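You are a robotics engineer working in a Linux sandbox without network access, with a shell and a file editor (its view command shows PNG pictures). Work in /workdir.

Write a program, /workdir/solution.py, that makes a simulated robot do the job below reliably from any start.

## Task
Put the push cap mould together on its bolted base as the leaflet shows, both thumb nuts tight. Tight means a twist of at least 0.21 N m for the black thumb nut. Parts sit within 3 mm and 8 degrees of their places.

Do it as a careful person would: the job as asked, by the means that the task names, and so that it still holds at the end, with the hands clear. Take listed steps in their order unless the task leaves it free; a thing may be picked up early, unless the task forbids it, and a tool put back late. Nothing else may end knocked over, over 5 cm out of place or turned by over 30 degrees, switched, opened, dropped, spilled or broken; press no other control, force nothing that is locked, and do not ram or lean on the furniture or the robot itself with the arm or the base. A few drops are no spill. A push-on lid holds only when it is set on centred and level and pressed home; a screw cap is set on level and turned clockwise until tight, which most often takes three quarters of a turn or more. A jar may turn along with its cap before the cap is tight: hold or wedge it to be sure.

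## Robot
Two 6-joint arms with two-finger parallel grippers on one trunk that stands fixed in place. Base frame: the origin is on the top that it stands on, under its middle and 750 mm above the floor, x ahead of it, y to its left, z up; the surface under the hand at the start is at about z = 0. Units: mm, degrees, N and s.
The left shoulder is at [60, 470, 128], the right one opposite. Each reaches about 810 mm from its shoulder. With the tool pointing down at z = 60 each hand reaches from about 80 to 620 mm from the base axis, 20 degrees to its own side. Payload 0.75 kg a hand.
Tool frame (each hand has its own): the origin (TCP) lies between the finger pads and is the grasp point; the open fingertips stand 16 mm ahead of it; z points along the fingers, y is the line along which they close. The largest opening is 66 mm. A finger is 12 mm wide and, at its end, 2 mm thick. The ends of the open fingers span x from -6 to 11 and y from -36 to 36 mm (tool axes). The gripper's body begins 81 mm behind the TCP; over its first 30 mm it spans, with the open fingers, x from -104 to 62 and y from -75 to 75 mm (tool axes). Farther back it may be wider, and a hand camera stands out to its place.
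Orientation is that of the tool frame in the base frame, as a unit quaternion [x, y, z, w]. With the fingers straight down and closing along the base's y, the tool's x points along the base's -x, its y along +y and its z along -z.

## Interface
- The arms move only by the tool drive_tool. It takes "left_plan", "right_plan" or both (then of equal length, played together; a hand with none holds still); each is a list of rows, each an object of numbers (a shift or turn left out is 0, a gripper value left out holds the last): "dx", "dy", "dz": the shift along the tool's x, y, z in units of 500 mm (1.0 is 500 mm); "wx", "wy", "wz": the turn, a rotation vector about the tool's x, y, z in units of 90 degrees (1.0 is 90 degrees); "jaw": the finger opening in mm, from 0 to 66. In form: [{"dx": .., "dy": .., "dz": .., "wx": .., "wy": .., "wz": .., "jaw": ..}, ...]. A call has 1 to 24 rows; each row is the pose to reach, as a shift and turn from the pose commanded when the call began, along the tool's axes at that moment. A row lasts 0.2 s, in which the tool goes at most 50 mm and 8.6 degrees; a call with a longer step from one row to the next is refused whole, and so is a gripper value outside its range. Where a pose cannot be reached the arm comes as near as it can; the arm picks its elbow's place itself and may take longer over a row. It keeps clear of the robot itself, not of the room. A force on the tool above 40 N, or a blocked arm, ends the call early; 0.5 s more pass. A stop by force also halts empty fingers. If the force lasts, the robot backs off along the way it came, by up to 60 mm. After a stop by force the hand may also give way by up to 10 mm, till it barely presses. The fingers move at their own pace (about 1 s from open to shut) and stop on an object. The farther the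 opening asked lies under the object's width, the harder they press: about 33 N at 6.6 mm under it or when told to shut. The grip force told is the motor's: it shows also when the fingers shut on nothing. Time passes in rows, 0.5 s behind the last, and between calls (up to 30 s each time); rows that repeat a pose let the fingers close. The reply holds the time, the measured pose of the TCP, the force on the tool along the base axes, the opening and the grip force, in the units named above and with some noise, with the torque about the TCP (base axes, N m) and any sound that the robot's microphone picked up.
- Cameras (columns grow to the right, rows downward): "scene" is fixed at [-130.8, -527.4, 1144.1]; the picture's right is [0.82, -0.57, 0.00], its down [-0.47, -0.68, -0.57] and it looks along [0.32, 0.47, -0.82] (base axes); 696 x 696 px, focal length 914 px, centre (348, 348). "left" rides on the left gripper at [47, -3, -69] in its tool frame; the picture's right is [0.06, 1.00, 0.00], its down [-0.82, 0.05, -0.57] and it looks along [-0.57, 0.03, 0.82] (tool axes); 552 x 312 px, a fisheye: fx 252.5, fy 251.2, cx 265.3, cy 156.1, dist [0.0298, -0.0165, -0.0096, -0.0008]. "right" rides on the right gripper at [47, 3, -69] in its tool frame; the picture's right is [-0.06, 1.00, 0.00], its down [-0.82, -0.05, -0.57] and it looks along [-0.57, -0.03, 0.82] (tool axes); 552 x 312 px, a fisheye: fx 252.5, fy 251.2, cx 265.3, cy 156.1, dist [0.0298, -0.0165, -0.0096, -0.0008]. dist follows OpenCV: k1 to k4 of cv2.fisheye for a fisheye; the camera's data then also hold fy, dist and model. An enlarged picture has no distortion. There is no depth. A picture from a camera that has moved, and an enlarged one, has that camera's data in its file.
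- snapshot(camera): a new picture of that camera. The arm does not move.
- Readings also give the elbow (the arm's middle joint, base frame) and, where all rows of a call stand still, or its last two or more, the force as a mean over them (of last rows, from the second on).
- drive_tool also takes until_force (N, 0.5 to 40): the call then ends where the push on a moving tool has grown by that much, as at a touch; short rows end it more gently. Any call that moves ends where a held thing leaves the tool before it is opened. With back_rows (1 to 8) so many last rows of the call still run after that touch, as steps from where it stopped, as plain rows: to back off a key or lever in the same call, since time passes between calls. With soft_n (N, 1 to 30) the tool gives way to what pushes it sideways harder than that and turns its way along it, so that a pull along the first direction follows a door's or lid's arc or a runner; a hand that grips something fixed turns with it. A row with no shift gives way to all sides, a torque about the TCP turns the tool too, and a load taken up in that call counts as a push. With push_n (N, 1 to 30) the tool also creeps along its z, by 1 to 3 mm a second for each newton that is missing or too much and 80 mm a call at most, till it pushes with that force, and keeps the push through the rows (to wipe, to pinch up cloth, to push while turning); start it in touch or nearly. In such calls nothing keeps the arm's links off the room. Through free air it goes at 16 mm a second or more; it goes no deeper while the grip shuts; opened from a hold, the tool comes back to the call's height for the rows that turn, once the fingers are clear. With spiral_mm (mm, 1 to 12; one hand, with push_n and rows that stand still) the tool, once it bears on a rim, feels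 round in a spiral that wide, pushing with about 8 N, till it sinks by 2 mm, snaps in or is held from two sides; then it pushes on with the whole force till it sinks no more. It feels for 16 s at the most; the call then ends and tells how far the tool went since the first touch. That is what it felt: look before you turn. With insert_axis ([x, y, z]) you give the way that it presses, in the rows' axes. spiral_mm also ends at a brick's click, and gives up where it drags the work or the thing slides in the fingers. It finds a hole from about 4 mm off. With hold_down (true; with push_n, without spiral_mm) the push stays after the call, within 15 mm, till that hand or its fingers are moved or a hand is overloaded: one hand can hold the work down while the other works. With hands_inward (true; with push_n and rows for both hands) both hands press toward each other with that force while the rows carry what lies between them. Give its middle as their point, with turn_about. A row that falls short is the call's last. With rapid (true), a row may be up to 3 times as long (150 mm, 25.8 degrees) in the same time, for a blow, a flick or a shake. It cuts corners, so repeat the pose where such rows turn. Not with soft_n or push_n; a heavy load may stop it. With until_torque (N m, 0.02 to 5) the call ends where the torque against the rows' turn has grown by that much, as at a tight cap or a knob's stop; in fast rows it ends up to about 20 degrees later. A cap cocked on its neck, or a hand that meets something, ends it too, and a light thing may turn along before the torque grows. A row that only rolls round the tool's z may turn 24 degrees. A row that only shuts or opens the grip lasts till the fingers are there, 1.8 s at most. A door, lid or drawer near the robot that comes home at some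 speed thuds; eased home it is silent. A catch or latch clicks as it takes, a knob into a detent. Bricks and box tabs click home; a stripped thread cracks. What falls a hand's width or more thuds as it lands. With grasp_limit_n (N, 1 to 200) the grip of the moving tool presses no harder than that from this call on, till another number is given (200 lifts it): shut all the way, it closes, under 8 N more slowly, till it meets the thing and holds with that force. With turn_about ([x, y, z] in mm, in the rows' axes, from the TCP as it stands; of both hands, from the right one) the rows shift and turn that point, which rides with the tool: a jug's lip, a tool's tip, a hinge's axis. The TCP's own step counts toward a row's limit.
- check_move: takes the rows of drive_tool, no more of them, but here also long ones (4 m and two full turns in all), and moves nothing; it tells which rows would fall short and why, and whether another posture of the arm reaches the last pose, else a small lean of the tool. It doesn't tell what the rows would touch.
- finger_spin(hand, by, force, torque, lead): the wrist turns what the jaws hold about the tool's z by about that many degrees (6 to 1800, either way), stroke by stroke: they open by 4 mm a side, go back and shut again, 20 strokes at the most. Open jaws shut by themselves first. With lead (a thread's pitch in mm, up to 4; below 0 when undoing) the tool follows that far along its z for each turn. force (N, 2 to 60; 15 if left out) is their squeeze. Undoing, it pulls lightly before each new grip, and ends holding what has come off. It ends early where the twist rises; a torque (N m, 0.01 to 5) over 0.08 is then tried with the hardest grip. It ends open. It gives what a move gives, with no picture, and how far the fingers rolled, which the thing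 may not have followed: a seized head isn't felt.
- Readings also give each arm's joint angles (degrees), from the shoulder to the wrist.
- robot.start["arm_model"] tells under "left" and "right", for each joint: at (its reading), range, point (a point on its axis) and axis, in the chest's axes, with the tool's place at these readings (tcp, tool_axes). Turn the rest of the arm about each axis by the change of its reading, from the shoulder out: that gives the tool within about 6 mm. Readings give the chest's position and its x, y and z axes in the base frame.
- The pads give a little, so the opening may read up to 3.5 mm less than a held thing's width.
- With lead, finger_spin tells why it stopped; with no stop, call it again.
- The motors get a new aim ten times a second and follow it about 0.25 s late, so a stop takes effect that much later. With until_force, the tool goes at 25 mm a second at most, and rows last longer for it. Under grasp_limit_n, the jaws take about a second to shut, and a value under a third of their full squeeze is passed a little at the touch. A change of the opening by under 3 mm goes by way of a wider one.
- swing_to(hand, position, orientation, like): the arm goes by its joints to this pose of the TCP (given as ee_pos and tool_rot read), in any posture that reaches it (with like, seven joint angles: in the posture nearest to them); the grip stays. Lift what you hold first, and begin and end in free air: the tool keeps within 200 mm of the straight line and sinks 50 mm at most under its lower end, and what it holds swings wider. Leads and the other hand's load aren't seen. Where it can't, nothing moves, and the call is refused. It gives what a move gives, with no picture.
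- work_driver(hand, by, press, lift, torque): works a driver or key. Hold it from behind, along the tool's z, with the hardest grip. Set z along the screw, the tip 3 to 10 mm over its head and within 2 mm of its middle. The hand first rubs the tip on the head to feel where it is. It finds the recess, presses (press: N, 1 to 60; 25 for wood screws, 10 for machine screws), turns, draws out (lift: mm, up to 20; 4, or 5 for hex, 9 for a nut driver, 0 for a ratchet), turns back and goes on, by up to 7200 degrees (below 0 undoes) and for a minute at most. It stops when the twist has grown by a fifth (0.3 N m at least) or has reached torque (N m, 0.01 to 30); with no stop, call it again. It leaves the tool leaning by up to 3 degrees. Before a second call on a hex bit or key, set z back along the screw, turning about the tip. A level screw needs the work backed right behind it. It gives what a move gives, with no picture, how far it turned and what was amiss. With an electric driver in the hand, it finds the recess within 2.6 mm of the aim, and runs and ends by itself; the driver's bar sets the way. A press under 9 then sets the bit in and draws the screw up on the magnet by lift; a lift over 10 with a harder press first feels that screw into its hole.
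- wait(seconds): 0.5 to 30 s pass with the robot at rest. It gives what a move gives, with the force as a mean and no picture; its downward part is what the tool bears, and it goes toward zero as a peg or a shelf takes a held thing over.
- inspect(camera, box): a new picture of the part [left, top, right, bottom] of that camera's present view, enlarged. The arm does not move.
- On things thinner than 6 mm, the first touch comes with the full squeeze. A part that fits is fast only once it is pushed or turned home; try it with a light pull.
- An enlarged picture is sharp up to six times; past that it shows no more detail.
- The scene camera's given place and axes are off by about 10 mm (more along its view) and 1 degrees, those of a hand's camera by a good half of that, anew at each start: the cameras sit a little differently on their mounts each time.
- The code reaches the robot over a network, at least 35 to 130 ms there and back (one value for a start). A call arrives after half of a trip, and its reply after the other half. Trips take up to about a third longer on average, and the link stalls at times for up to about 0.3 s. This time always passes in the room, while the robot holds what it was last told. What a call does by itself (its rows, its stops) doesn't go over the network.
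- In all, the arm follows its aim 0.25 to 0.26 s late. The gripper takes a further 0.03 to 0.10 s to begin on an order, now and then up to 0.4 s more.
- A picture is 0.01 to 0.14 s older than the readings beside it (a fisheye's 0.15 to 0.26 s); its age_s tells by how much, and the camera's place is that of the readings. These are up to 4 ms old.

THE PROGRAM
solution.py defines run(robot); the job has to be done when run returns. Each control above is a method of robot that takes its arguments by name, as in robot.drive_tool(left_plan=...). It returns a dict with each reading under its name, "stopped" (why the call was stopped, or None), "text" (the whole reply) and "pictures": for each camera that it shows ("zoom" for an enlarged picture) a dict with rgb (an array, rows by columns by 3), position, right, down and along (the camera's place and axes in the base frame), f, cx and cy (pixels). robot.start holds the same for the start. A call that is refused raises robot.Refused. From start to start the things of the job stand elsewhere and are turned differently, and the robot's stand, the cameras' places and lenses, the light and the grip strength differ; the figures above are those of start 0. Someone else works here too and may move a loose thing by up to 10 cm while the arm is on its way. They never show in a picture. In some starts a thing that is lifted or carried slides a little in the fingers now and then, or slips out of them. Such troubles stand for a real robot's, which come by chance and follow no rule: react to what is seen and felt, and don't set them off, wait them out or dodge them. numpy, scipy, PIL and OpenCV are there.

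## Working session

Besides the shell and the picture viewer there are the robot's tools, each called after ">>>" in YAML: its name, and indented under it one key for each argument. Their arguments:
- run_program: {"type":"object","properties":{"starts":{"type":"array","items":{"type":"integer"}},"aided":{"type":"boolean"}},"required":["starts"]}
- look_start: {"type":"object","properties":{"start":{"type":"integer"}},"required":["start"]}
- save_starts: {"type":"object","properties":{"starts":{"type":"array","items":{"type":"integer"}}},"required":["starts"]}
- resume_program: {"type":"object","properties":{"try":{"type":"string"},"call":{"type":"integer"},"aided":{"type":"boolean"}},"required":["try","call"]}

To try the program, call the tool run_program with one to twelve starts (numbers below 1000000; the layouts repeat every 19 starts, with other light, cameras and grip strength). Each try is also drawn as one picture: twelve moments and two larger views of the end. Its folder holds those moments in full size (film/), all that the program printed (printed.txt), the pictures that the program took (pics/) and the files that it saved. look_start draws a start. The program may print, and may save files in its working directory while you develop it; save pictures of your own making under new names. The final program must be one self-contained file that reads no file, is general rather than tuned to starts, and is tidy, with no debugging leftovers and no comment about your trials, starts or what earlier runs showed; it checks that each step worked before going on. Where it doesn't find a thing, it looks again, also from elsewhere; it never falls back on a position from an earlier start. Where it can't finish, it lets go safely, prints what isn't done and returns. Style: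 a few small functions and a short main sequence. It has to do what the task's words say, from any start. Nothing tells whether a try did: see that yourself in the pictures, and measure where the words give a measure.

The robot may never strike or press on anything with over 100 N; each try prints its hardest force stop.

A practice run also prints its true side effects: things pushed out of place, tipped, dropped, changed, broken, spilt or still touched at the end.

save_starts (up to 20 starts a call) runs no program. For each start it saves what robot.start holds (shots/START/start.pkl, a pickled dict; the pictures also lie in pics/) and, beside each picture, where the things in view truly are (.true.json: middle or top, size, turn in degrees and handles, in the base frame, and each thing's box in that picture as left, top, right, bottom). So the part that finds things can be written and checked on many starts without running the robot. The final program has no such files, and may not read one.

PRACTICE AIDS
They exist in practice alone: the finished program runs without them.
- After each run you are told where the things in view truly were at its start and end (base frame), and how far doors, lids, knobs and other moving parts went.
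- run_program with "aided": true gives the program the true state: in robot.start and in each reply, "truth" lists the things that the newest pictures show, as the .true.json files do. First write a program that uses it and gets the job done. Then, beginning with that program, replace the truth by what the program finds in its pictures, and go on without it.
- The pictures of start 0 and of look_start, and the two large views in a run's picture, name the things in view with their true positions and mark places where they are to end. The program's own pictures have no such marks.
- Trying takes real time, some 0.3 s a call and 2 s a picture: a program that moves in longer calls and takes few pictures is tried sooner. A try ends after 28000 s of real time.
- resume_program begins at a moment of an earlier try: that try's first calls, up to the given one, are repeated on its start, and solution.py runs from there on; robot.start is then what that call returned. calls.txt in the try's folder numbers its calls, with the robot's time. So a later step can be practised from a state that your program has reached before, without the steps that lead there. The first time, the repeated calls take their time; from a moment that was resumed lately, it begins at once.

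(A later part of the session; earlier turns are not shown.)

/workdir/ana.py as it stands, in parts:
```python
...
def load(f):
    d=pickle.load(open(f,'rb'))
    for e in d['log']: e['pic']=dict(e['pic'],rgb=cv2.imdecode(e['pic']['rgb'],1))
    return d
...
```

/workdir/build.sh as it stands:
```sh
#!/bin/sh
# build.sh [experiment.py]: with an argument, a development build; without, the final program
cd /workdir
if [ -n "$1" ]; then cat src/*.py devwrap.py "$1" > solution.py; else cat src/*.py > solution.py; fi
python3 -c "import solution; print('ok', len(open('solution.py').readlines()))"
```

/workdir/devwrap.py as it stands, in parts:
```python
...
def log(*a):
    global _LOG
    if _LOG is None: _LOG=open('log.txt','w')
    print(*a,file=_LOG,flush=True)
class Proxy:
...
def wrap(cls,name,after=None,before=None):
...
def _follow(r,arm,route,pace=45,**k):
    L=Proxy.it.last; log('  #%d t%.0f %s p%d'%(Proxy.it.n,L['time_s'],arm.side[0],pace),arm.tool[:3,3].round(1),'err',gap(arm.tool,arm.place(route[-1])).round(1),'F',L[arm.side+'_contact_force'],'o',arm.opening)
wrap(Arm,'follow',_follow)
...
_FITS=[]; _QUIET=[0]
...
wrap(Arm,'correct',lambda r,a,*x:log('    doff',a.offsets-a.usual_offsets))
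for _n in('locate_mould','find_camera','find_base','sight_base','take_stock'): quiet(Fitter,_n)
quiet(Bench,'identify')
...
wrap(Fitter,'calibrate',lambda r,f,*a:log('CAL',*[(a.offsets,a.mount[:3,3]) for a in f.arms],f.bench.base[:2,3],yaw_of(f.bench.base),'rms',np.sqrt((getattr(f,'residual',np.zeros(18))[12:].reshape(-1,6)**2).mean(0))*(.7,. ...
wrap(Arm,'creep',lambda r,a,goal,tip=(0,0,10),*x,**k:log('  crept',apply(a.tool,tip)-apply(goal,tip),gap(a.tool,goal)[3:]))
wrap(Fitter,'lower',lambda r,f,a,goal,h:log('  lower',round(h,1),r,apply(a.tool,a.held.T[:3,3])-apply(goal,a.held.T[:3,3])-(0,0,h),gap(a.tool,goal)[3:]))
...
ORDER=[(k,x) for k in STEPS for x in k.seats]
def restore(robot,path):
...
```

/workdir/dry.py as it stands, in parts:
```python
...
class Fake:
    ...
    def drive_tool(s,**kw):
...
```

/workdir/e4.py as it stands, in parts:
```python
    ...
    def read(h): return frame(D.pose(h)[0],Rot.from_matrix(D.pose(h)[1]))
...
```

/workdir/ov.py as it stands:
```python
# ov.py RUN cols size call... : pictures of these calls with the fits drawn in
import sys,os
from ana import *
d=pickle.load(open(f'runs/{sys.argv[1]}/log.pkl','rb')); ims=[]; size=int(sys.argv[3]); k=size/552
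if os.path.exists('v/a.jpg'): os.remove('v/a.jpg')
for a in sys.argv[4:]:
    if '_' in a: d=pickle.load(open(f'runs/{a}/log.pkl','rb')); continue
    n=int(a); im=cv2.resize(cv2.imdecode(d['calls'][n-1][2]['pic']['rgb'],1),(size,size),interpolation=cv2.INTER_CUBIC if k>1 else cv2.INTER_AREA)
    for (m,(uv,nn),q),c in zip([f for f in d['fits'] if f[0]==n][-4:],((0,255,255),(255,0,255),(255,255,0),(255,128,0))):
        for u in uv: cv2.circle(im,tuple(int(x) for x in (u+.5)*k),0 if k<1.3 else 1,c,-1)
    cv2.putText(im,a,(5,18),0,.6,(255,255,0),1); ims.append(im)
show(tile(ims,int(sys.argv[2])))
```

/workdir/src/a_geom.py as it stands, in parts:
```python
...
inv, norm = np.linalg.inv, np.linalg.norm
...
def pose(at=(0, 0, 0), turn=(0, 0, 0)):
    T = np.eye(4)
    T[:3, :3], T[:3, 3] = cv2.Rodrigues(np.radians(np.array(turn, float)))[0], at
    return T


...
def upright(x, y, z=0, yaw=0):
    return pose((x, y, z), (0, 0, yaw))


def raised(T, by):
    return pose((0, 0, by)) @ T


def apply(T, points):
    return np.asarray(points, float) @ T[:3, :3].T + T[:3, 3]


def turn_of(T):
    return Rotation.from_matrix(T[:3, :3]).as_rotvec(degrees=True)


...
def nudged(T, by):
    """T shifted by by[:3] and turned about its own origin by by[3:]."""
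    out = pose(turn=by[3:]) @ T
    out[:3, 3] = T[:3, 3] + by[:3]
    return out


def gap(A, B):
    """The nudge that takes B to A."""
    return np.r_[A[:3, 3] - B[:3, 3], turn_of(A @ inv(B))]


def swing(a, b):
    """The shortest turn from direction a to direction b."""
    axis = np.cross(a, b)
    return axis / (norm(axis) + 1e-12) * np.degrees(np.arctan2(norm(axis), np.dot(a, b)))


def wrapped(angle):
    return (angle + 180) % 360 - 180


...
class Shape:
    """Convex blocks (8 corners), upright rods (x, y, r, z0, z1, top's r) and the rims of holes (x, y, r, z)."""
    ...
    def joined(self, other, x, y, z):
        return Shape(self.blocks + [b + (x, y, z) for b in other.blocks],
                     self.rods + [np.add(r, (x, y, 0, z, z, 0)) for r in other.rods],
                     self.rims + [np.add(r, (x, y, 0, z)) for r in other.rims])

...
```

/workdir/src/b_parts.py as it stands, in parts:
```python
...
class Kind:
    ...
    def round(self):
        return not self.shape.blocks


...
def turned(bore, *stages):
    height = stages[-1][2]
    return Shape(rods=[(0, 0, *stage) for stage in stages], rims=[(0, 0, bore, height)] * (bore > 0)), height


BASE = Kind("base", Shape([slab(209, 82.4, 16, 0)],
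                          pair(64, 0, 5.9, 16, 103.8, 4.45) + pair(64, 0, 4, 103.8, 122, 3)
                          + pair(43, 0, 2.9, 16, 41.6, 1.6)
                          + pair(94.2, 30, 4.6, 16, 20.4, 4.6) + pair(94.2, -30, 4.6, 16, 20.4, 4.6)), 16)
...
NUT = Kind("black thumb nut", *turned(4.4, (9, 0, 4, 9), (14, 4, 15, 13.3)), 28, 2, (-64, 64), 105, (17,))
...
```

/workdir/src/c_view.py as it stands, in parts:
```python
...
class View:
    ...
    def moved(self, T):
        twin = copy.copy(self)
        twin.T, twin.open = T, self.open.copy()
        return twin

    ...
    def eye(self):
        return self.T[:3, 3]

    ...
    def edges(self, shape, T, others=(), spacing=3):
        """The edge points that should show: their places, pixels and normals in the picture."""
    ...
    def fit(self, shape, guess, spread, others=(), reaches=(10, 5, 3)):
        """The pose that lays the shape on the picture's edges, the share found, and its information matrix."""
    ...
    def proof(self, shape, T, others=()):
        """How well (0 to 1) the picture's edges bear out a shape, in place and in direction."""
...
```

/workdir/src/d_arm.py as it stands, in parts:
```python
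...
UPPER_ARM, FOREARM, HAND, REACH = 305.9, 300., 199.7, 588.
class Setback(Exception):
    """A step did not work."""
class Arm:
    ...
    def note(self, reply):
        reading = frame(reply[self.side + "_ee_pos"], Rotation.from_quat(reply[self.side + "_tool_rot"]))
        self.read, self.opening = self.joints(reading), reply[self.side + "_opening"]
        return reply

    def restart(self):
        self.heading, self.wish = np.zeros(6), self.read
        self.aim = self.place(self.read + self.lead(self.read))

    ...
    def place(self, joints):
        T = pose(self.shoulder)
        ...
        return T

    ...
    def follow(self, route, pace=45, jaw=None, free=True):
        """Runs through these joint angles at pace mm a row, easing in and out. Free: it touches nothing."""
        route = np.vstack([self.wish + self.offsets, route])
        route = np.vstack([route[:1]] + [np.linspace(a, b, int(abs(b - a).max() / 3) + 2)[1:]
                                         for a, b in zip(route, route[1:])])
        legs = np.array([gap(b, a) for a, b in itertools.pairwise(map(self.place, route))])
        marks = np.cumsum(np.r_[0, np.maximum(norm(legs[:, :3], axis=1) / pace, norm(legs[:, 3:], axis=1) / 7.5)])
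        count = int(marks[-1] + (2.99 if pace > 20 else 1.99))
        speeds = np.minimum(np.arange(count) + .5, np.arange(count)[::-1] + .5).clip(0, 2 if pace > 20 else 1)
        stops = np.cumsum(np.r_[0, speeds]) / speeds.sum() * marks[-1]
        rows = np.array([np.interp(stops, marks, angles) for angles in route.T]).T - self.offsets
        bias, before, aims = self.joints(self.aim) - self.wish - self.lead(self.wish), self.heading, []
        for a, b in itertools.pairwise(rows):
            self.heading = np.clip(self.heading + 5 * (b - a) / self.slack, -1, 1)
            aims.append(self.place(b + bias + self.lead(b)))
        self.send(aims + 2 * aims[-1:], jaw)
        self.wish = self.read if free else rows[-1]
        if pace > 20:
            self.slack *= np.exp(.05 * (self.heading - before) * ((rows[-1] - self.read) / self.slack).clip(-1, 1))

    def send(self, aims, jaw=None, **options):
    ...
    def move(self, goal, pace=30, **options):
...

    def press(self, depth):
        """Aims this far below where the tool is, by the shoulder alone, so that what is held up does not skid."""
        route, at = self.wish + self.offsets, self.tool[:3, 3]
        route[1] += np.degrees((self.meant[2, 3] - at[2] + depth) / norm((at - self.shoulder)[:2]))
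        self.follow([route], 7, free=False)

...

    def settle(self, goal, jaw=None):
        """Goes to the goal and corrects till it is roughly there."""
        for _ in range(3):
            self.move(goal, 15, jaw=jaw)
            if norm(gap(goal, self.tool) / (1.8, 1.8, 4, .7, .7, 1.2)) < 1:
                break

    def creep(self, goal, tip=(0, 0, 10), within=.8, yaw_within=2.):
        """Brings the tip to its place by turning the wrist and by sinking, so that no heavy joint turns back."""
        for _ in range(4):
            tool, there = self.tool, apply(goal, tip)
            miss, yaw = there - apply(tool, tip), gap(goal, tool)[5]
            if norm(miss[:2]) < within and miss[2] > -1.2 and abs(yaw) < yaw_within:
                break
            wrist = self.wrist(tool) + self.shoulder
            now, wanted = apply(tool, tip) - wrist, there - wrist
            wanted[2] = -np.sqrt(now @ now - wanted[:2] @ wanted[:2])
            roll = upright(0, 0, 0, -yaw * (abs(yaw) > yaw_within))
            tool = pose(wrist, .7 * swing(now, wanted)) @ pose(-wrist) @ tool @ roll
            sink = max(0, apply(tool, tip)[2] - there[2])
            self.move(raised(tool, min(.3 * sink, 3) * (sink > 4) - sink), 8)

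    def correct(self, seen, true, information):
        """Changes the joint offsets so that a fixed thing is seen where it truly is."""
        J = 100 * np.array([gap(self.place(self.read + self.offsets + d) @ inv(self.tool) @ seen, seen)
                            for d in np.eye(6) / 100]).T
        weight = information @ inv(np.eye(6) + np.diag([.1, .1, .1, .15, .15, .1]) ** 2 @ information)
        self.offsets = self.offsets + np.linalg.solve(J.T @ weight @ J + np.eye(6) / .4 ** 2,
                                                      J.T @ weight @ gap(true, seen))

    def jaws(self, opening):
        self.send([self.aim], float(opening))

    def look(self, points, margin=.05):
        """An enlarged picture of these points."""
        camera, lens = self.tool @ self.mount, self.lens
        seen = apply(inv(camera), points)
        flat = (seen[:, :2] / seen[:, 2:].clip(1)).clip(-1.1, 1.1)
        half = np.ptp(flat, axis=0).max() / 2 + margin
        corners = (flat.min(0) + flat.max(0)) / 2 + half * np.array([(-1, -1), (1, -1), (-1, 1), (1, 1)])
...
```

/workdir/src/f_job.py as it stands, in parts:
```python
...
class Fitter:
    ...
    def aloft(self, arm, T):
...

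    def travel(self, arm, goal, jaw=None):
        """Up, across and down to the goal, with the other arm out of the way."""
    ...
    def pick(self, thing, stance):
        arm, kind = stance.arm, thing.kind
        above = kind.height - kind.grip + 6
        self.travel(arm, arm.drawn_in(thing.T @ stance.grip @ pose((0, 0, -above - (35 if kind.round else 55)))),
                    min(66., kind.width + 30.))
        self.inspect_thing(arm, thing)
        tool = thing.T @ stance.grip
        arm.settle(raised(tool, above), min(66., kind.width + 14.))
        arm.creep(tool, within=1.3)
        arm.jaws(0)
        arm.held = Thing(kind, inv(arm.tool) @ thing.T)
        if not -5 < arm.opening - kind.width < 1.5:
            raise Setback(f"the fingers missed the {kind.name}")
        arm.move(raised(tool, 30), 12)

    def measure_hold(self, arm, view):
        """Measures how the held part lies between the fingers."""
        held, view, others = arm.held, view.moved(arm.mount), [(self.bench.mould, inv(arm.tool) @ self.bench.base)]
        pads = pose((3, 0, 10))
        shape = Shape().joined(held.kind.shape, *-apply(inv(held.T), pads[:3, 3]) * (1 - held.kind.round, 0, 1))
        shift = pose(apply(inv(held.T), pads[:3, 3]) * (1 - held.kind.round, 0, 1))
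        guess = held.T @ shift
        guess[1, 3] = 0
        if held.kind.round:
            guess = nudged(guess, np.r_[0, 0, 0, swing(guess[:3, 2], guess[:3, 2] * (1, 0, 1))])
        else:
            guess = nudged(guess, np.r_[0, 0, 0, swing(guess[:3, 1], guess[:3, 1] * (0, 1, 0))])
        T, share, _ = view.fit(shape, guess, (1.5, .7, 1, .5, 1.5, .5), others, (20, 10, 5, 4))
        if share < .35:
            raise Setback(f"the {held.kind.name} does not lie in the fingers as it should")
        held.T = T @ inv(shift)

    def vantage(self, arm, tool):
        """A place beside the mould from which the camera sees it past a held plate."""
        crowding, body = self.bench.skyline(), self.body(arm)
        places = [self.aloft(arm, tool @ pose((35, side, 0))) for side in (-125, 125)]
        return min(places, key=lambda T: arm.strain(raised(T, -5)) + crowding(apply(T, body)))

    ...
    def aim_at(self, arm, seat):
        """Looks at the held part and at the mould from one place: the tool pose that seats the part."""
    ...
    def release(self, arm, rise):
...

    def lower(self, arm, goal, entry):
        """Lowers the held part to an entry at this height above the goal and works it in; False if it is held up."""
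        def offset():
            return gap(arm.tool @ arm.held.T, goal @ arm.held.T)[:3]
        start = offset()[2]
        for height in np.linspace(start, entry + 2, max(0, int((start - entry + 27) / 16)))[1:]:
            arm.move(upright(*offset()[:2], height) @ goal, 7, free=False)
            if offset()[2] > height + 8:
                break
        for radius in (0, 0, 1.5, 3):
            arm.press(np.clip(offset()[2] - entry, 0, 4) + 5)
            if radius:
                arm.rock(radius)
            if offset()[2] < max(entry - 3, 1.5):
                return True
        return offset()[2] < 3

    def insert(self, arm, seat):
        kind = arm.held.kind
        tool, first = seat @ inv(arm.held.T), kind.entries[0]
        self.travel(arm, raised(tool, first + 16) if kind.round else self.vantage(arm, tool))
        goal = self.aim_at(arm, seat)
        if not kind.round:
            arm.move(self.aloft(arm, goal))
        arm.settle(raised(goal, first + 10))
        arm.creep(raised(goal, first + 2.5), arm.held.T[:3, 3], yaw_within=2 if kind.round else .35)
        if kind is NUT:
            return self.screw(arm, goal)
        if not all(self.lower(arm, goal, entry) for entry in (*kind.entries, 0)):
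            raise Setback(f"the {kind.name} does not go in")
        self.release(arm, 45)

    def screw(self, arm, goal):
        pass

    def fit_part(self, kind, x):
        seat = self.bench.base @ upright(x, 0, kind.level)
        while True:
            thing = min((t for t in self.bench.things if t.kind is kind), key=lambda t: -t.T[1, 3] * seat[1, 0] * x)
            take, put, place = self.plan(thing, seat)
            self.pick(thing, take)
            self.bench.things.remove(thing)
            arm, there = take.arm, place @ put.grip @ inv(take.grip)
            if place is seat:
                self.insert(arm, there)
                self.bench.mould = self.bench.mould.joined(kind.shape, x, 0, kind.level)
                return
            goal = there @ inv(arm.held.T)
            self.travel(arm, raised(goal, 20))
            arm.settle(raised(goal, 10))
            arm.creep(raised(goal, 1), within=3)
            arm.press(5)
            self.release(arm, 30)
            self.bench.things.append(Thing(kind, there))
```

>>> resume_program:
  try: "018_start26"
  call: 102
  aided: true

```text
start 26: the program ran to its end; ended at 436 s after 128 calls; force stops 0; side effects: mo pin0 is still touched; picture: runs/019_start26/film.png
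truly, at the start (base frame, mm): black ejector plate middle [151.0, 218.0, 6.0], turned 154.0 degrees; blue retainer plate middle [219.0, 382.0, 5.0], turned -148.0 degrees; silver core plate middle [439.0, 266.0, 8.0], turned 90.0 degrees; gold cavity plate middle [464.0, 12.0, 10.0], turned -82.0 degrees; ejector pin middle [480.0, -150.0, 39.0], turned -90.0 degrees; red buffer middle [470.0, 380.0, 11.0], turned 30.0 degrees; grey spacer middle [192.0, 41.0, 22.0], turned -179.0 degrees; copper core middle [222.0, -21.0, 11.0], turned 93.0 degrees; brass guide bush middle [207.0, -101.0, 13.0], turned -93.0 degrees; ejector pin middle [480.0, -200.0, 39.0], turned -90.0 degrees; red buffer middle [545.0, 313.0, 11.0], turned 21.0 degrees; grey spacer middle [459.0, -357.0, 22.0], turned 25.0 degrees; copper core middle [325.0, -168.0, 11.0], turned 91.0 degrees; brass guide bush middle [341.0, -271.0, 13.0], turned -56.0 degrees; steel sprue bush middle [394.0, -200.0, 16.0], turned 39.0 degrees; black thumb nut middle [368.0, 96.0, 8.0], turned -88.0 degrees
truly, at the end (base frame, mm): black ejector plate middle [305.0, 50.0, 22.0], turned 90.0 degrees; blue retainer plate middle [219.0, 382.0, 5.0], turned -148.0 degrees; silver core plate middle [439.0, 266.0, 8.0], turned 90.0 degrees; gold cavity plate middle [464.0, 12.0, 10.0], turned -82.0 degrees; ejector pin middle [302.0, 67.0, 97.0], turned -47.0 degrees; red buffer middle [470.0, 380.0, 11.0], turned 30.0 degrees; grey spacer middle [192.0, 41.0, 22.0], turned -179.0 degrees; copper core middle [222.0, -21.0, 11.0], turned 93.0 degrees; brass guide bush middle [207.0, -101.0, 13.0], turned -93.0 degrees; ejector pin middle [305.0, 22.0, 57.0], turned -45.0 degrees; red buffer middle [545.0,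 313.0, 11.0], turned 21.0 degrees; grey spacer middle [459.0, -357.0, 22.0], turned 25.0 degrees; copper core middle [325.0, -168.0, 11.0], turned 91.0 degrees; brass guide bush middle [341.0, -271.0, 13.0], turned -56.0 degrees; steel sprue bush middle [394.0, -200.0, 16.0], turned 39.0 degrees; black thumb nut middle [368.0, 96.0, 8.0], turned -88.0 degrees
ERR Setback('done')
```

```bash
cd /workdir; grep -E "TRIAL|TEXT|look|fit|doff" runs/019_start26/log.txt | sed 's/  */ /g' | cut -c1-330
```

```text
 #2 look f828 | ejector pin [480.0, -150.0, 39.0] y-90.0 t0
 fit 0.67 [ 484.7 -151.5 4.7] d [-0.02 0.54 -1.14 -0.14 -0.18 0. ]
 #9 look f453 | ejector pin [302.0, 79.0, 86.0] y-59.0 t1
 fit 0.74 [ 1.2 0. 11.8] d [-0.95 0.01 1.31 0.01 -0.75 -0. ]
 doff [ 0.07 -0.13 0.13 0.46 0.04 -0.53]
TRIAL rock3 (2.5, 0) [ 2.13 -1.28 5.61] [ 0.21 -0.42 -0.32] [-0.8 0.85 -0.23] t 6.0
TRIAL rock3 (0, 2.5) [0.96 2.93 4.33] [ 0.77 1.42 -0.18] [-0.31 0.68 -0.1 ] t 6.0
 #29 look f453 | ejector pin [303.0, 76.0, 81.0] y-58.0 t1
 fit 0.72 [ 0.7 0. 11.3] d [-0.18 0.03 0.2 0.08 0.61 -0.04]
 doff [ 0.01 -0.19 0.25 0.66 -0. -0.37]
TRIAL rock3 (-2.5, 0) [-2.14 -0.96 5.55] [-1.32 -0.39 5.25] [-0.01 -0.05 -0.21] t 6.0
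TRIAL rock3 (0, -2.5) [ 0.93 -2.5 5.3 ] [ 1.92 -1.26 5.22] [ 0.47 -0.21 -0.14] t 6.0
 #48 look f453 | ejector pin [305.0, 75.0, 82.0] y-58.0 t1
 fit 0.70 [ 2.1 0.1 11.8] d [ 1.46 0.07 0.59 0.18 -0.82 -0.09]
 doff [-0.02 -0.25 0.36 0.67 -0.07 -0.3 ]
TRIAL rock5 (2.5, 0) [ 4.35 -0.73 4.14] [ 1.71 -0.38 -1.85] [-0.75 0.53 -0.17] t 6.0
TRIAL rock5 (0, 2.5) [0.04 3.68 3.83] [-0.32 5.9 3.64] [ 0.15 -0.48 0.17] t 6.0
 #69 look f453 | ejector pin [304.0, 78.0, 84.0] y-58.0 t0
 fit 0.71 [ 1. 0.1 11.1] d [-0.5 0.07 0.39 0.08 -1.77 -0.04]
 doff [ 0.01 -0.25 0.35 0.6 -0.06 -0.06]
TRIAL rock5 (-2.5, 0) [-2.61 0.57 3.93] [-4.65 3.51 3.77] [-0.28 -0.04 0.72] t 5.899999999999977
TRIAL rock5 (0, -2.5) [-0.16 -3.49 3.54] [-1.54 -3.95 -1.89] [-0.54 0.8 0.28] t 6.0
 #91 look f453 | ejector pin [306.0, 78.0, 83.0] y-58.0 t4
 fit 0.53 [-1.3 -0. 11.4] d [-2.28 -0.01 0.45 -0.19 -0.18 0.09]
 doff [ 0.05 -0.13 0.25 0.46 -0.03 -0.16]
 #98 drive_tool TEXT the right tool went since the first touch: [-2.6, -4.5, -4.1]
TRIAL spiral (2.5, 0) [ 3.54 -0.32 4.59] [ 2.23 -1. 0.41] [ 2.2 -0.65 -1.98] t 17.5
 #107 drive_tool TEXT the right tool went since the first touch: [-0.3, 0.3, -3.5]
TRIAL spiral (0, 2.5) [1.65 2.65 1.98] [ 3.01 6.77 -2.17] [ 1.9 -0.8 -0.12] t 17.099999999999966
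 #110 look f453 | ejector pin [302.0, 75.0, 77.0] y-54.0 t3
 fit 0.44 [-1.9 -0.2 11.4] d [-0.85 -0.21 -0.51 -0.43 -0.06 0.2 ]
 doff [ 0.09 -0.09 0.01 0.41 0.21 0.03]
 #116 drive_tool TEXT the right tool went since the first touch: [-2.2, -5.0, -2.6]
TRIAL spiral (-2.5, 0) [-3.99 -0.69 1.11] [-4.31 -0.75 -2.75] [ 2.1 -0.36 0.18] t 17.400000000000034
 #126 drive_tool TEXT the right tool went since the first touch: [-2.5, 5.7, -13.2] stopped in row 2 (right hand): it sank and bears again, or is held from two sides; the commanded pose is now the measured one
TRIAL spiral (0, -2.5) [-0.8 -5. -0.38] [ -1.51 3.53 -16.25] [ 0.55 -0.47 -0.62] t 16.0
 f.fit_part(*ORDER[i])
 File "solution.py", line 967, in fit_part
```

```bash
cd /workdir && python3 ov.py 019_start26 3 480 9 91 110 018_start1 118 018_start3 280 018_start6 200
```

```text
(no output)
```

View /workdir/v/a.jpg

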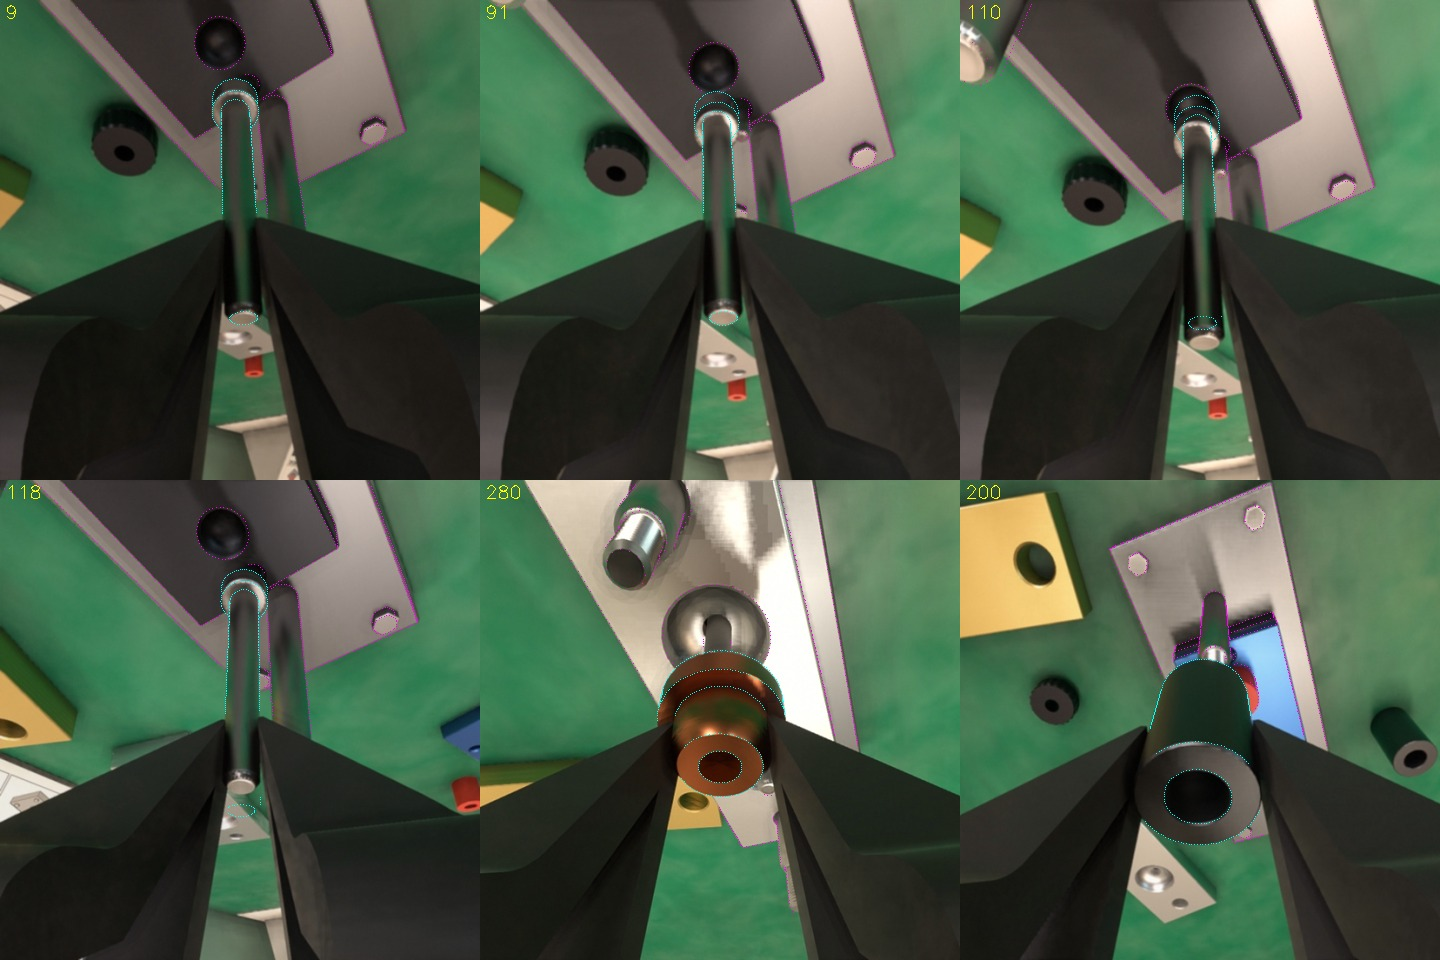

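```bash
cd /workdir && python3 - <<'E'
p='src/d_arm.py'; s=open(p).read()
a=s.index("    def press(self, depth):"); b=s.index("    def correct(self")
s=s[:a]+'''    def settle(self, goal, jaw=None):
        """Goes to the goal and corrects till it is roughly there."""
        for _ in range(3):
            self.move(goal, 15, jaw=jaw)
            if norm(gap(goal, self.tool) / (1.8, 1.8, 4, .7, .7, 1.2)) < 1:
                break

    def miss(self, goal, tool=None):
        """How far the fingertips, or the foot of what they hold, are from their goal: x, y, z and yaw."""
        tip = self.held.T if self.held else pose((3, 0, 10))
        return gap(goal @ tip, (self.tool if tool is None else tool) @ tip)[[0, 1, 2, 5]]

    def nudge(self, by, free=True):
        """Shifts that point by the shoulder and the wrist alone, which answer small orders best."""
        joints, used = self.wish + self.offsets, np.eye(6)[[3, 4, 1, 5]]
        J = 10 * np.transpose([self.miss(self.place(joints + d / 10), self.meant) for d in used])
        if by[2] == 0:
            J[2] = 0, 0, 1, 0
        self.follow([joints + np.linalg.solve(J, by) @ used], 7, free=free)

    def creep(self, goal, within=.7, yaw_within=2.):
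        """Closes in on a goal a few millimetres below."""
        for _ in range(5):
            x, y, z, yaw = self.miss(goal)
            if np.hypot(x, y) < within and z > -1.5 and abs(yaw) < yaw_within:
                break
            self.nudge((.75 * x, .75 * y, .85 * z * (z < -1), yaw * (abs(yaw) > yaw_within)))

    def press(self, depth, aside=(0, 0)):
        """Aims this far below where the tool is."""
        self.nudge((*aside, -self.miss(self.meant)[2] - depth, 0), free=False)

    def rock(self, radius):
        """Stirs with the wrist, in circles that widen to the radius and close again."""
        turns = np.linspace(0, 4 * np.pi, 15)
        swings = np.degrees(radius / HAND) * abs(np.sin(turns / 4)) ** .6 * np.exp(1j * turns)
        self.send([self.place(self.joints(self.aim) + (0, 0, 0, s.real, s.imag, 0)) for s in swings[1:]])

'''+s[b:]
s=s.replace('''        for a, b in itertools.pairwise(rows):
            self.heading =''','''        self.heading = before * (np.ptp(rows, axis=0) > 1e-6)
        for a, b in itertools.pairwise(rows):
            self.heading =''')
open(p,'w').write(s)

p='src/f_job.py'; s=open(p).read()
s=s.replace('''        arm.creep(tool, within=1.3)
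''','''        arm.move(raised(tool, 2), 8)
        arm.creep(tool, within=.6 if kind is NUT else 1.3)
''')
a=s.index("    def measure_hold("); b=s.index("    def vantage(")
s=s[:a]+'''    def measure_hold(self, arm, view):
        """Measures how the held part lies between the fingers, where it may have slid and turned."""
        held, view, others = arm.held, view.moved(arm.mount), [(self.bench.mould, inv(arm.tool) @ self.bench.base)]
        pinch = apply(inv(held.T), (3, 0, 10)) * (1 - held.kind.round, 0, 1)
        shape, guess = Shape().joined(held.kind.shape, *-pinch), held.T @ pose(pinch)
        axis, kept = (guess[:3, 2], (1, 0, 1)) if held.kind.round else (guess[:3, 1], (0, 1, 0))
        guess = nudged(guess, np.r_[0, -guess[1, 3], 0, swing(axis, axis * kept)])
        fits = [view.fit(shape, nudged(guess, np.r_[.8 * slid, 0, .6 * slid, 0, turn, 0]), (3, .7, 3, .5, 4, .5),
                         others, (20, 10, 5))[:2] for slid in range(-9, 10, 3) for turn in range(-15, 16, 5)]
        T, _ = max(fits, key=lambda fit: fit[1] - norm(gap(fit[0], guess)) / 300)
        T, share, _ = view.fit(shape, T, (1.5, .7, 1.5, .5, 1.5, .5), others, (5, 4))
        if share < .35:
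            raise Setback(f"the {held.kind.name} does not lie in the fingers as it should")
        held.T = T @ pose(-pinch)

'''+s[b:]
a=s.index("    def lower(self"); b=s.index("    def fit_part(")
s=s[:a]+'''    def lower(self, arm, goal, entry):
        """Lowers the held part to an entry at this height above the goal and works it in; False if it is held up."""
        def height():
            return -arm.miss(goal)[2]
        for level in np.linspace(height(), entry + 4, max(0, int((height() - entry + 31) / 20)))[1:]:
            arm.move(raised(goal, level), 7, free=False)
            if height() > level + 8:
                break
        if entry and 1 < height() - entry < 12:
            arm.creep(raised(goal, entry + 2), yaw_within=2 if arm.held.kind.round else .35)
        for radius in (0, 0, 1.5, 2.5):
            arm.press(np.clip(height() - entry, 0, 4) + 5, .75 * arm.miss(goal)[:2])
            if radius and height() >= max(entry - 3, 1.5):
                arm.rock(radius)
            if height() < max(entry - 3, 1.5):
                return True
        return False

    def hover(self, arm, seat):
        """Brings the held part over its seat and returns the tool pose that seats it."""
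        kind = arm.held.kind
        tool, first = seat @ inv(arm.held.T), kind.entries[0]
        self.travel(arm, raised(tool, first + 16) if kind.round else self.vantage(arm, tool))
        goal = self.aim_at(arm, seat)
        if not kind.round:
            arm.move(self.aloft(arm, goal))
        arm.settle(raised(goal, first + 8))
        return goal

    def insert(self, arm, seat):
        kind = arm.held.kind
        for _ in range(4):
            goal = self.hover(arm, seat)
            if kind is NUT:
                return self.screw(arm, goal)
            if all(self.lower(arm, goal, entry) for entry in (*kind.entries, 0)):
                return self.release(arm, 45)
            arm.move(raised(goal, kind.entries[0] + 16), 7)
        raise Setback(f"the {kind.name} does not go in")

    def screw(self, arm, goal):
        pass

'''+s[b:]
s=s.replace('''            arm.settle(raised(goal, 10))
            arm.creep(raised(goal, 1), within=3)''','''            arm.settle(raised(goal, 7))
            arm.creep(raised(goal, 1), within=3)''')
open(p,'w').write(s)
p='devwrap.py'; s=open(p).read()
s=s.replace("wrap(Arm,'creep',lambda r,a,goal,tip=(0,0,10),*x,**k:log('  crept',apply(a.tool,tip)-apply(goal,tip),gap(a.tool,goal)[3:]))","wrap(Arm,'creep',lambda r,a,goal,*x,**k:log('  crept',-a.miss(goal)[:3],gap(a.tool,goal)[3:]))\nwrap(Arm,'rock',lambda r,a,x:log('  #%d rock'%Proxy.it.n,x,apply(a.tool,a.held.T[:3,3]).round(1)))\n_H=[0]\nwrap(Fitter,'measure_hold',lambda r,f,a,v:(log('    hold %.2f'%v.moved(a.mount).proof(a.held.kind.shape,a.held.T),gap(a.held.T@inv(_H[0])@pose((3,0,10)),pose((3,0,10)))),_FITS.append((v.n,v.moved(a.mount).edges(a.held.kind.shape,a.held.T)[1:],0))),lambda f,a,v:_H.__setitem__(0,a.held.T))")
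s=s.replace("for _n in('locate_mould',","for _n in('measure_hold','locate_mould',")
s=s.replace("arm.tool[:3,3].round(1),'err'","(arm.tool@arm.held.T if arm.held else arm.tool)[:3,3].round(1),'err'")
open(p,'w').write(s)
E
cat > x2.py <<'E'
def screw(f,arm,goal):
    arm.creep(raised(goal,19),within=.5)
    arm.press(6,.75*arm.miss(goal)[:2]); log('on',-arm.miss(goal),'held',arm.held.T[:3,3],turn_of(arm.held.T))
    for by in (360,1800,1800,1800):
        t=_time.time()
        r=arm.note(f.robot.finger_spin(hand=arm.side,by=by,lead=1.25,torque=.3,force=15)); arm.restart()
        log('SPIN',r['time_s'],'real',_time.time()-t,-arm.miss(goal),gap(arm.tool,goal)[3:],arm.opening,r['stopped'],r[arm.side+'_torque'],r[arm.side+'_contact_force'],[k for k in r if not k.startswith(('left','right'))])
        f.look(arm,apply(arm.tool,[(20,-50,25),(20,50,25),(-45,0,0),(45,0,100)]))
        if r['stopped']: break
    f.release(arm,45)
Fitter.screw=screw
@guarded
def run(robot):
    f,i=restore(robot,'/workdir/runs/018_start26/ck/102.pkl')
    f.fit_part(*ORDER[i])
    f.fit_part(*ORDER[15])
E
./build.sh x2.py
```

```text
ok 1110
```

>>> resume_program:
  try: "018_start26"
  call: 102
  aided: true

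```text
start 26: the program ran to its end; ended at 362 s after 68 calls; force stops 0; side effects: none; picture: runs/020_start26/film.png
truly, at the start (base frame, mm): black ejector plate middle [151.0, 218.0, 6.0], turned 154.0 degrees; blue retainer plate middle [219.0, 382.0, 5.0], turned -148.0 degrees; silver core plate middle [439.0, 266.0, 8.0], turned 90.0 degrees; gold cavity plate middle [464.0, 12.0, 10.0], turned -82.0 degrees; ejector pin middle [480.0, -150.0, 39.0], turned -90.0 degrees; red buffer middle [470.0, 380.0, 11.0], turned 30.0 degrees; grey spacer middle [192.0, 41.0, 22.0], turned -179.0 degrees; copper core middle [222.0, -21.0, 11.0], turned 93.0 degrees; brass guide bush middle [207.0, -101.0, 13.0], turned -93.0 degrees; ejector pin middle [480.0, -200.0, 39.0], turned -90.0 degrees; red buffer middle [545.0, 313.0, 11.0], turned 21.0 degrees; grey spacer middle [459.0, -357.0, 22.0], turned 25.0 degrees; copper core middle [325.0, -168.0, 11.0], turned 91.0 degrees; brass guide bush middle [341.0, -271.0, 13.0], turned -56.0 degrees; steel sprue bush middle [394.0, -200.0, 16.0], turned 39.0 degrees; black thumb nut middle [368.0, 96.0, 8.0], turned -88.0 degrees
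truly, at the end (base frame, mm): black ejector plate middle [304.0, 50.0, 22.0], turned 90.0 degrees; blue retainer plate middle [219.0, 382.0, 5.0], turned -148.0 degrees; silver core plate middle [439.0, 266.0, 8.0], turned 90.0 degrees; gold cavity plate middle [464.0, 12.0, 10.0], turned -82.0 degrees; ejector pin middle [304.0, 77.0, 57.0], turned -59.0 degrees; red buffer middle [470.0, 380.0, 11.0], turned 30.0 degrees; grey spacer middle [192.0, 41.0, 22.0], turned -179.0 degrees; copper core middle [222.0, -21.0, 11.0], turned 93.0 degrees; brass guide bush middle [207.0, -101.0, 13.0], turned -93.0 degrees; ejector pin middle [305.0, 23.0, 57.0], turned -45.0 degrees; red buffer middle [545.0, 313.0, 11.0], turned 21.0 degrees; grey spacer middle [459.0, -357.0, 22.0], turned 25.0 degrees; copper core middle [325.0, -168.0, 11.0], turned 91.0 degrees; brass guide bush middle [341.0, -271.0, 13.0], turned -56.0 degrees; steel sprue bush middle [394.0, -200.0, 16.0], turned 39.0 degrees; black thumb nut middle [305.0, -14.0, 120.0], turned 28.0 degrees
```

```bash
cd /workdir; cat runs/020_start26/log.txt | sed 's/  */ /g;s/ F \[.*//' | cut -c1-400
```

```text
PART ejector pin 27 call 0 real 0 cpu 0 [0.28 0.49 0.26 0.03 0.05 0.24] [0.24 0.53 0.27 0.03 0.04 0.29]
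PLAN ejector pin [ 480. -150. 4.] right c1.3 lean-28 right c0.9 lean-28 [308. 78. 22.]
 #1 t170 r p45 [ 457.4 -165.6 128.8] err [ 5.4 0.6 3.8 -0.2 -0.2 -0.5]
 #2 look f829 | ejector pin [480.0, -150.0, 39.0] y-90.0 t0
 fit 0.69 [ 484.8 -151.7 4.7] d [-0.21 0.5 -1.24 -0.19 -0.2 0. ]
 #3 t172 r p15 [ 482. -153.7 96.8] err [-0.3 -1.1 -1.4 0. 0.4 -0.2]
 #4 t174 r p8 [ 483.1 -152.1 71.5] err [ 0.8 0.6 -0.1 0.2 -0.5 0.1]
 #5 t175 r p7 [ 483. -152.3 70.3] err [ 0.5 0.2 0.4 0.1 -0. -0. ]
 crept [0.69 0.37 0.68] [ 0.17 -0.24 0.12]
 #6 jaws 0 -> 6.5 33.3 [ 482.5 -152.8 69.9]
 #7 t178 r p12 [ 481.2 -154.2 28.1] err [-2.8 -2.1 -6.3 -0.5 0.4 0.2]
 #8 t182 r p45 [306.8 79.2 51.3] err [-1.1 0.9 7.3 0.6 -0.2 -0.2]
 #9 look f453 | ejector pin [302.0, 79.0, 86.0] y-59.0 t2
 hold 0.72 [-1.2 -0.2 1.65 -0.01 -1.2 0.01]
 mould 0.67 [ 2.27 -0.3 -0.1 -0.15 -0.38 -0.56]
 doff [ 0.08 -0.12 0.13 0.45 0.05 -0.5 ]
 #10 t184 r p15 [308.4 78.2 37. ] err [ 0.9 0.1 1. 0.4 0.2 -0.3]
 #11 t185 r p7 [307.1 77.3 30.5] err [-0.5 -0.1 -1.5 -0.2 0.1 0. ]
 crept [-0.61 -0.28 0.48] [-0.2 0.08 0. ]
 #12 t187 r p7 [308. 77.9 21.3] err [-0.1 0.3 -1.7 -0.2 -0. 0. ]
 lower 6 True [ 0.35 0.32 -6.67] [-0.63 0.08 0.03]
 #13 t188 r p7 [308.4 78.6 21.3] err [ 0.3 0.8 5. 0.2 -0.2 0. ]
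 lower 0 True [ 0.75 1.01 -0.67] [-0.63 0.09 0.03]
 #14 t190 r p7 [306.2 75.6 87.5] err [ 0. 0.7 1. -0.1 0. -0.1]
 #15 jaws 18 -> 17.7 0.1 [306.6 75.3 87.6]
 #16 t192 r p15 [306.2 74.3 126.9] err [ 0. -0.6 -4.6 -0.9 -0. 0.3]
PART black thumb nut -64 call 16 real 17 cpu 2 [0.28 0.49 0.26 0.03 0.05 0.24] [0.22 0.53 0.32 0.03 0.04 0.27]
PLAN black thumb nut [368. 96. 0.] left c0.4 lean12 left c0.0 lean12 [120. 60. 0.]
 #17 t198 r p45 [ 311.7 -450.5 272.1] err [ 2.6 -2.3 2.1 -0.4 -0.5 0.1]
 #18 t201 l p45 [389.6 95.9 76.4] err [ 5.2 -0.1 5.5 -0.4 -0.4 -0.1]
 #19 look f1058 | ejector pin [304.0, 77.0, 57.0] y-59.0 t0 | black thumb [368.0, 96.0, 8.0] y-88.0 t0
 fit 0.70 [371.5 96.5 -1.1] d [ 0.07 0.01 -1.37 -0.33 1.12 0.03]
 #20 t203 l p15 [379.3 101. 35.1] err [ 2.3 4.4 -0.7 -0.1 -0.2 0.2]
 #21 t204 l p15 [374.7 96.9 34.4] err [-2.4 0.3 -1.5 0.4 0.1 0.1]
 #22 t206 l p15 [377.4 96.7 34.8] err [ 0.3 0. -1. 0.2 0. 0. ]
 #23 t207 l p8 [377.9 96.1 21.5] err [ 0.8 -0.6 2.7 -0.2 -0.1 0. ]
 #24 t209 l p7 [377.6 95.7 17.9] err [ 0.3 -0.8 0.4 -0.3 -0.1 -0.2]
 #25 t210 l p7 [377.6 95.7 17.9] err [ 0.3 -0.7 0.9 -0.2 -0.1 -0. ]
 #26 t212 l p7 [377.1 96.3 17.6] err [-0.2 -0.1 0.6 -0.1 -0. -0. ]
 crept [-0.03 -0.33 0.75] [-0.08 0.25 -0.22]
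 #27 jaws 0 -> 26.7 33.5 [377. 97.8 17.6]
 #28 t214 l p12 [368.2 99.2 18.7] err [-3.2 3.6 -9.6 0.7 1.2 -0.1]
 #30 t220 l p45 [118. 58.3 26. ] err [-2.1 -1.4 6.1 -0.9 -0.3 0.3]
 #31 t221 l p15 [121.8 60. 5. ] err [ 1.7 -0.1 -2. 0.4 -0.1 0. ]
 #32 t223 l p15 [120.9 59.6 5.1] err [ 0.9 -0.5 -1.9 0.2 0.1 -0.2]
 #33 t224 l p7 [121. 58.8 4.6] err [ 0.7 -0.9 3. -0.5 -0.1 0. ]
 #34 t226 l p7 [119.5 58.7 1.9] err [-0.7 -0.9 0.4 -0.4 0.2 0. ]
 crept [-0.48 -1.32 0.91] [ 0.04 0.61 -0.13]
 #35 t227 l p7 [119.6 58.7 -1.6] err [ 0.1 -0.1 1.5 -0. -0.1 0.1]
 #36 t228 l p7 [121.5 54.3 17. ] err [-0.1 0.6 0.9 0.4 -0.1 -0. ]
 #37 jaws 38 -> 38.3 0.0 [121.6 54. 16.9]
 #38 t231 l p15 [121.3 57.4 40.2] err [-0.3 3.7 -6. 1. -0. -0.1]
PLAN black thumb nut [120. 60. -0.] right c0.0 lean-0 right c0.1 lean-0 [308. -13. 105.]
 #39 t235 l p45 [308. 447. 276.9] err [-1.1 -1.2 6.9 0. -0.5 -0.1]
 #41 t241 r p45 [113.2 60.3 74. ] err [-6.8 0.3 2. 0.3 0.4 -0.3]
 #42 look f1028 | grey spacer [192.0, 41.0, 22.0] y-179.0 t0 | black thumb [117.0, 59.0, 8.0] y-158.0 t0
 fit 0.62 [121.4 60.8 -1.8] d [ 0.16 0.28 -2.1 -0.84 0.09 0.11]
 #43 t243 r p15 [123.2 61.8 37.4] err [ 1.8 0.7 2.3 0.1 -0.1 -0. ]
 #44 t244 r p15 [122.9 59.6 32.7] err [ 1.5 -1.5 -2.4 -0.4 -0.1 0. ]
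 #45 t245 r p15 [122.2 61. 34.6] err [ 0.8 -0. -0.5 0. 0.2 -0.1]
 #46 t247 r p8 [120.2 60.1 21.1] err [-1.2 -0.9 2.9 0.2 0.1 -0. ]
 #47 t249 r p7 [121.3 59.2 16.8] err [ 0.2 -1.6 -0.1 -0.4 0. 0.1]
 #48 t250 r p7 [121. 62. 18.2] err [-0.3 1.5 1.4 0.3 0.2 0. ]
 #49 t251 r p7 [121. 62.2 16.9] err [-0.3 0.9 0.4 0.3 0.1 -0. ]
 #50 t253 r p7 [122.2 62. 16.9] err [ 0.9 0.6 -0. -0.1 -0.2 0.1]
 #51 t254 r p7 [122. 62.2 16.8] err [ 0.4 0.9 -0. 0.3 -0.3 -0.1]
 crept [0.69 1.15 0.68] [ 0.22 -0.44 0.05]
 #52 jaws 0 -> 27.1 33.1 [121.7 62.1 16.9]
 #53 t257 r p12 [119.5 57.6 22.2] err [-1.4 -1.9 -5.3 -0.6 0.1 0.1]
 #54 t260 r p45 [306.1 -14.5 139.9] err [-1.5 -1.1 1.9 -0.1 0.2 -0.2]
 #55 look f453 | black thumb [303.0, -15.0, 149.0] y179.0 t1
 hold 0.69 [-0.37 -0.23 -0.2 -0.08 -0.35 -0. ]
 mould 0.61 [ 0.69 -0.57 -0.37 0.05 -0.13 -0.02]
 doff [ 0.04 0.04 -0.12 0.08 0.07 0.02]
 #56 t262 r p15 [307.7 -12.8 130.4] err [ 0. 0.6 0.4 -0. 0.1 0.2]
 #57 t264 r p7 [307.8 -13.3 125.7] err [ 0.1 -0.1 0.7 0.1 -0.1 0.1]
 #58 t265 r p7 [308.4 -13. 125.2] err [ 0.6 0.3 0.9 0.4 -0.2 -0. ]
 #59 t266 r p7 [307.3 -13.8 120.6] err [-0.4 -0.3 -3.6 -0.7 0.4 0. ]
 #60 t268 r p7 [307.9 -13.1 121.8] err [ 0.2 0.4 1.2 0.1 -0.1 0. ]
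 crept [ 0.16 0.32 -2.2 ] [-1. 0.62 0.27]
 #61 t269 r p7 [308.3 -13.2 115.7] err [ 0.5 -0. -0.1 0.3 -0.3 0. ]
on [ 0.66 0.15 10.69 0.31] held [ 0.71 0.06 18.5 ] [178.16 -23.39 0.21]
 #62 finger_spin TEXT fingers rolled: 152.0 strokes: 4
SPIN 328.9 real 23.55808401107788 [ 1.25 -0.43 -8.88 -175.86] [ -2.51 -3.4 -175.86] 65.5 None [-0.08, 0.03, 0.26] [0.6, 0.5, -1.1] ['stopped', 'text', 'time_s', 'chest position', 'chest axes', 'fingers rolled', 'strokes', 'truth', 'pictures']
 #63 look f453 | black thumb [305.0, -14.0, 120.0] y29.0 t0
 #64 finger_spin TEXT fingers rolled: 3.0 strokes: 3 stopped: the arm has no room for the strokes
SPIN 357.2 real 12.939905166625977 [ 0.06 -0.78 -9.15 -176.01] [ -3. -3.28 -176.01] 22.6 the arm has no room for the strokes [-0.14, 0.06, 0.2] [4.8, 11.0, 3.8] ['stopped', 'text', 'time_s', 'chest position', 'chest axes', 'fingers rolled', 'strokes', 'truth', 'pictures']
 #65 look f453 | black thumb [305.0, -14.0, 120.0] y28.0 t0
 #66 t359 r p7 [308.1 -14.1 114.4] err [-0. -0. 1. 0.1 0.1 -0. ]
 #67 jaws 38 -> 38.6 0.1 [308. -14.1 114.3]
 #68 drive_tool TEXT right hand out of reach, approached as far as the arm can: row 3 (row 3: joint 6 at its end (1 is at the shoulder); short by 8.0 mm and 1.0 degrees)
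 #68 t362 r p15 [308.6 -15. 136.3] err [ 0.5 -0.8 -22.1 -0.2 0.2 0.1]
END real 102 cpu 5
```

```bash
cd /workdir && python3 - <<'E'
import pickle
d=pickle.load(open('shots/0/start.pkl','rb')); print([(j['range']) for j in d['arm_model']['right']['joints']] if 'joints' in d['arm_model']['right'] else d['arm_model']['right'])
E
sed -n '116,120p' runs/020_start26/calls.txt | cut -c1-150
cat > x2.py <<'E'
def roll(arm,by,rate=23,before=None,after=None,**options):
    rows=[{'wz':a/90} for a in np.linspace(0,by,int(abs(by)/rate)+2)[1:].tolist()]
    if before is not None: rows=[{'jaw':before}]+rows
    if after is not None: rows+=[rows[-1],dict(rows[-1],jaw=after)]
    r=arm.note(arm.robot.drive_tool(**{arm.side+'_plan':rows},**options))
    arm.aim=arm.aim@upright(0,0,0,by); arm.wish=arm.wish+(0,0,0,0,0,by)
    log('ROLL %.0f t%.0f'%(by,r['time_s']),'lag %.2f'%wrapped(arm.joints(arm.aim)[5]-arm.read[5]),'at %.1f'%arm.read[5],arm.tool[:3,3].round(1),'o',arm.opening,r[arm.side+'_grip_force'],'Tz %.2f'%(np.array(r[arm.side+'_torque'])@arm.place(arm.read)[:3,2]),r[arm.side+'_contact_force'])
    if r['stopped']: arm.restart()
    return r['stopped']
def screw(f,arm,goal):
    log('low',f.lower(arm,goal,17))
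    for k in range(3): arm.press(7,.75*arm.miss(goal)[:2])
    log('on',-arm.miss(goal),'held',arm.held.T[:3,3],turn_of(arm.held.T))
    see=lambda:f.look(arm,apply(arm.tool,[(20,-50,25),(20,50,25),(-45,0,0),(45,0,100)]))
    see()
    roll(arm,140-arm.read[5],until_torque=.25); see()
    for k in range(12):
        roll(arm,-140-arm.read[5],before=36.,after=24.)
        if roll(arm,280,until_torque=.25): break
        if k%3==0: see()
    see()
    roll(arm,-arm.read[5],before=36.,after=0.)
    for k in range(5): roll(arm,1.5)
    see()
    f.release(arm,45)
Fitter.screw=screw
@guarded
def run(robot):
    f,i=restore(robot,'/workdir/runs/020_start26/ck/16.pkl')
    f.bench.mould=BASE.shape
    for k,x in ORDER[:3]: f.bench.mould=f.bench.mould.joined(k.shape,x,0,k.level)
    f.fit_part(*ORDER[15])
E
./build.sh x2.py
```

```text
{'at': [52.53, 21.44, 0.0, 53.78, 0.08, 106.06, 52.11], 'range': [[-175.0, 175.0], [-104.0, 70.0], [0.0, 0.0], [2.0, 178.0], [-175.0, 175.0], [-105.0, 126.0], [-175.0, 175.0]], 'point': [[60.0, -470.0, -48.0], [60.0, -470.0, 0.0], [60.0, -470.0, 0.0], [160.4, -339.0, 257.5], [278.1, -185.5, 308.5], [336.9, -108.7, 334.0], [335.4, -110.5, 229.3]], 'axis': [[0.0, 0.0, 1.0], [-0.7937, 0.6083, 0.0], [0.0, 0.0, 0.0], [-0.7937, 0.6083, 0.0], [0.5882, 0.7674, 0.2551], [-0.7939, 0.6081, 0.0013], [-0.0146, -0.0169, -0.9998]], 'slides': [False, False, False, False, False, False, False], 'tcp': [334.1, -112.1, 134.3], 'tool_axes': [[-0.9999, -0.0068, 0.0139], [-0.0071, 0.9998, -0.0168], [-0.0138, -0.0169, -0.9998]]}
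116 189.5 s drive_tool
117 190.5 s drive_tool
118 192.3 s drive_tool
119 197.6 s drive_tool
120 201.2 s drive_tool
ok 1126
```

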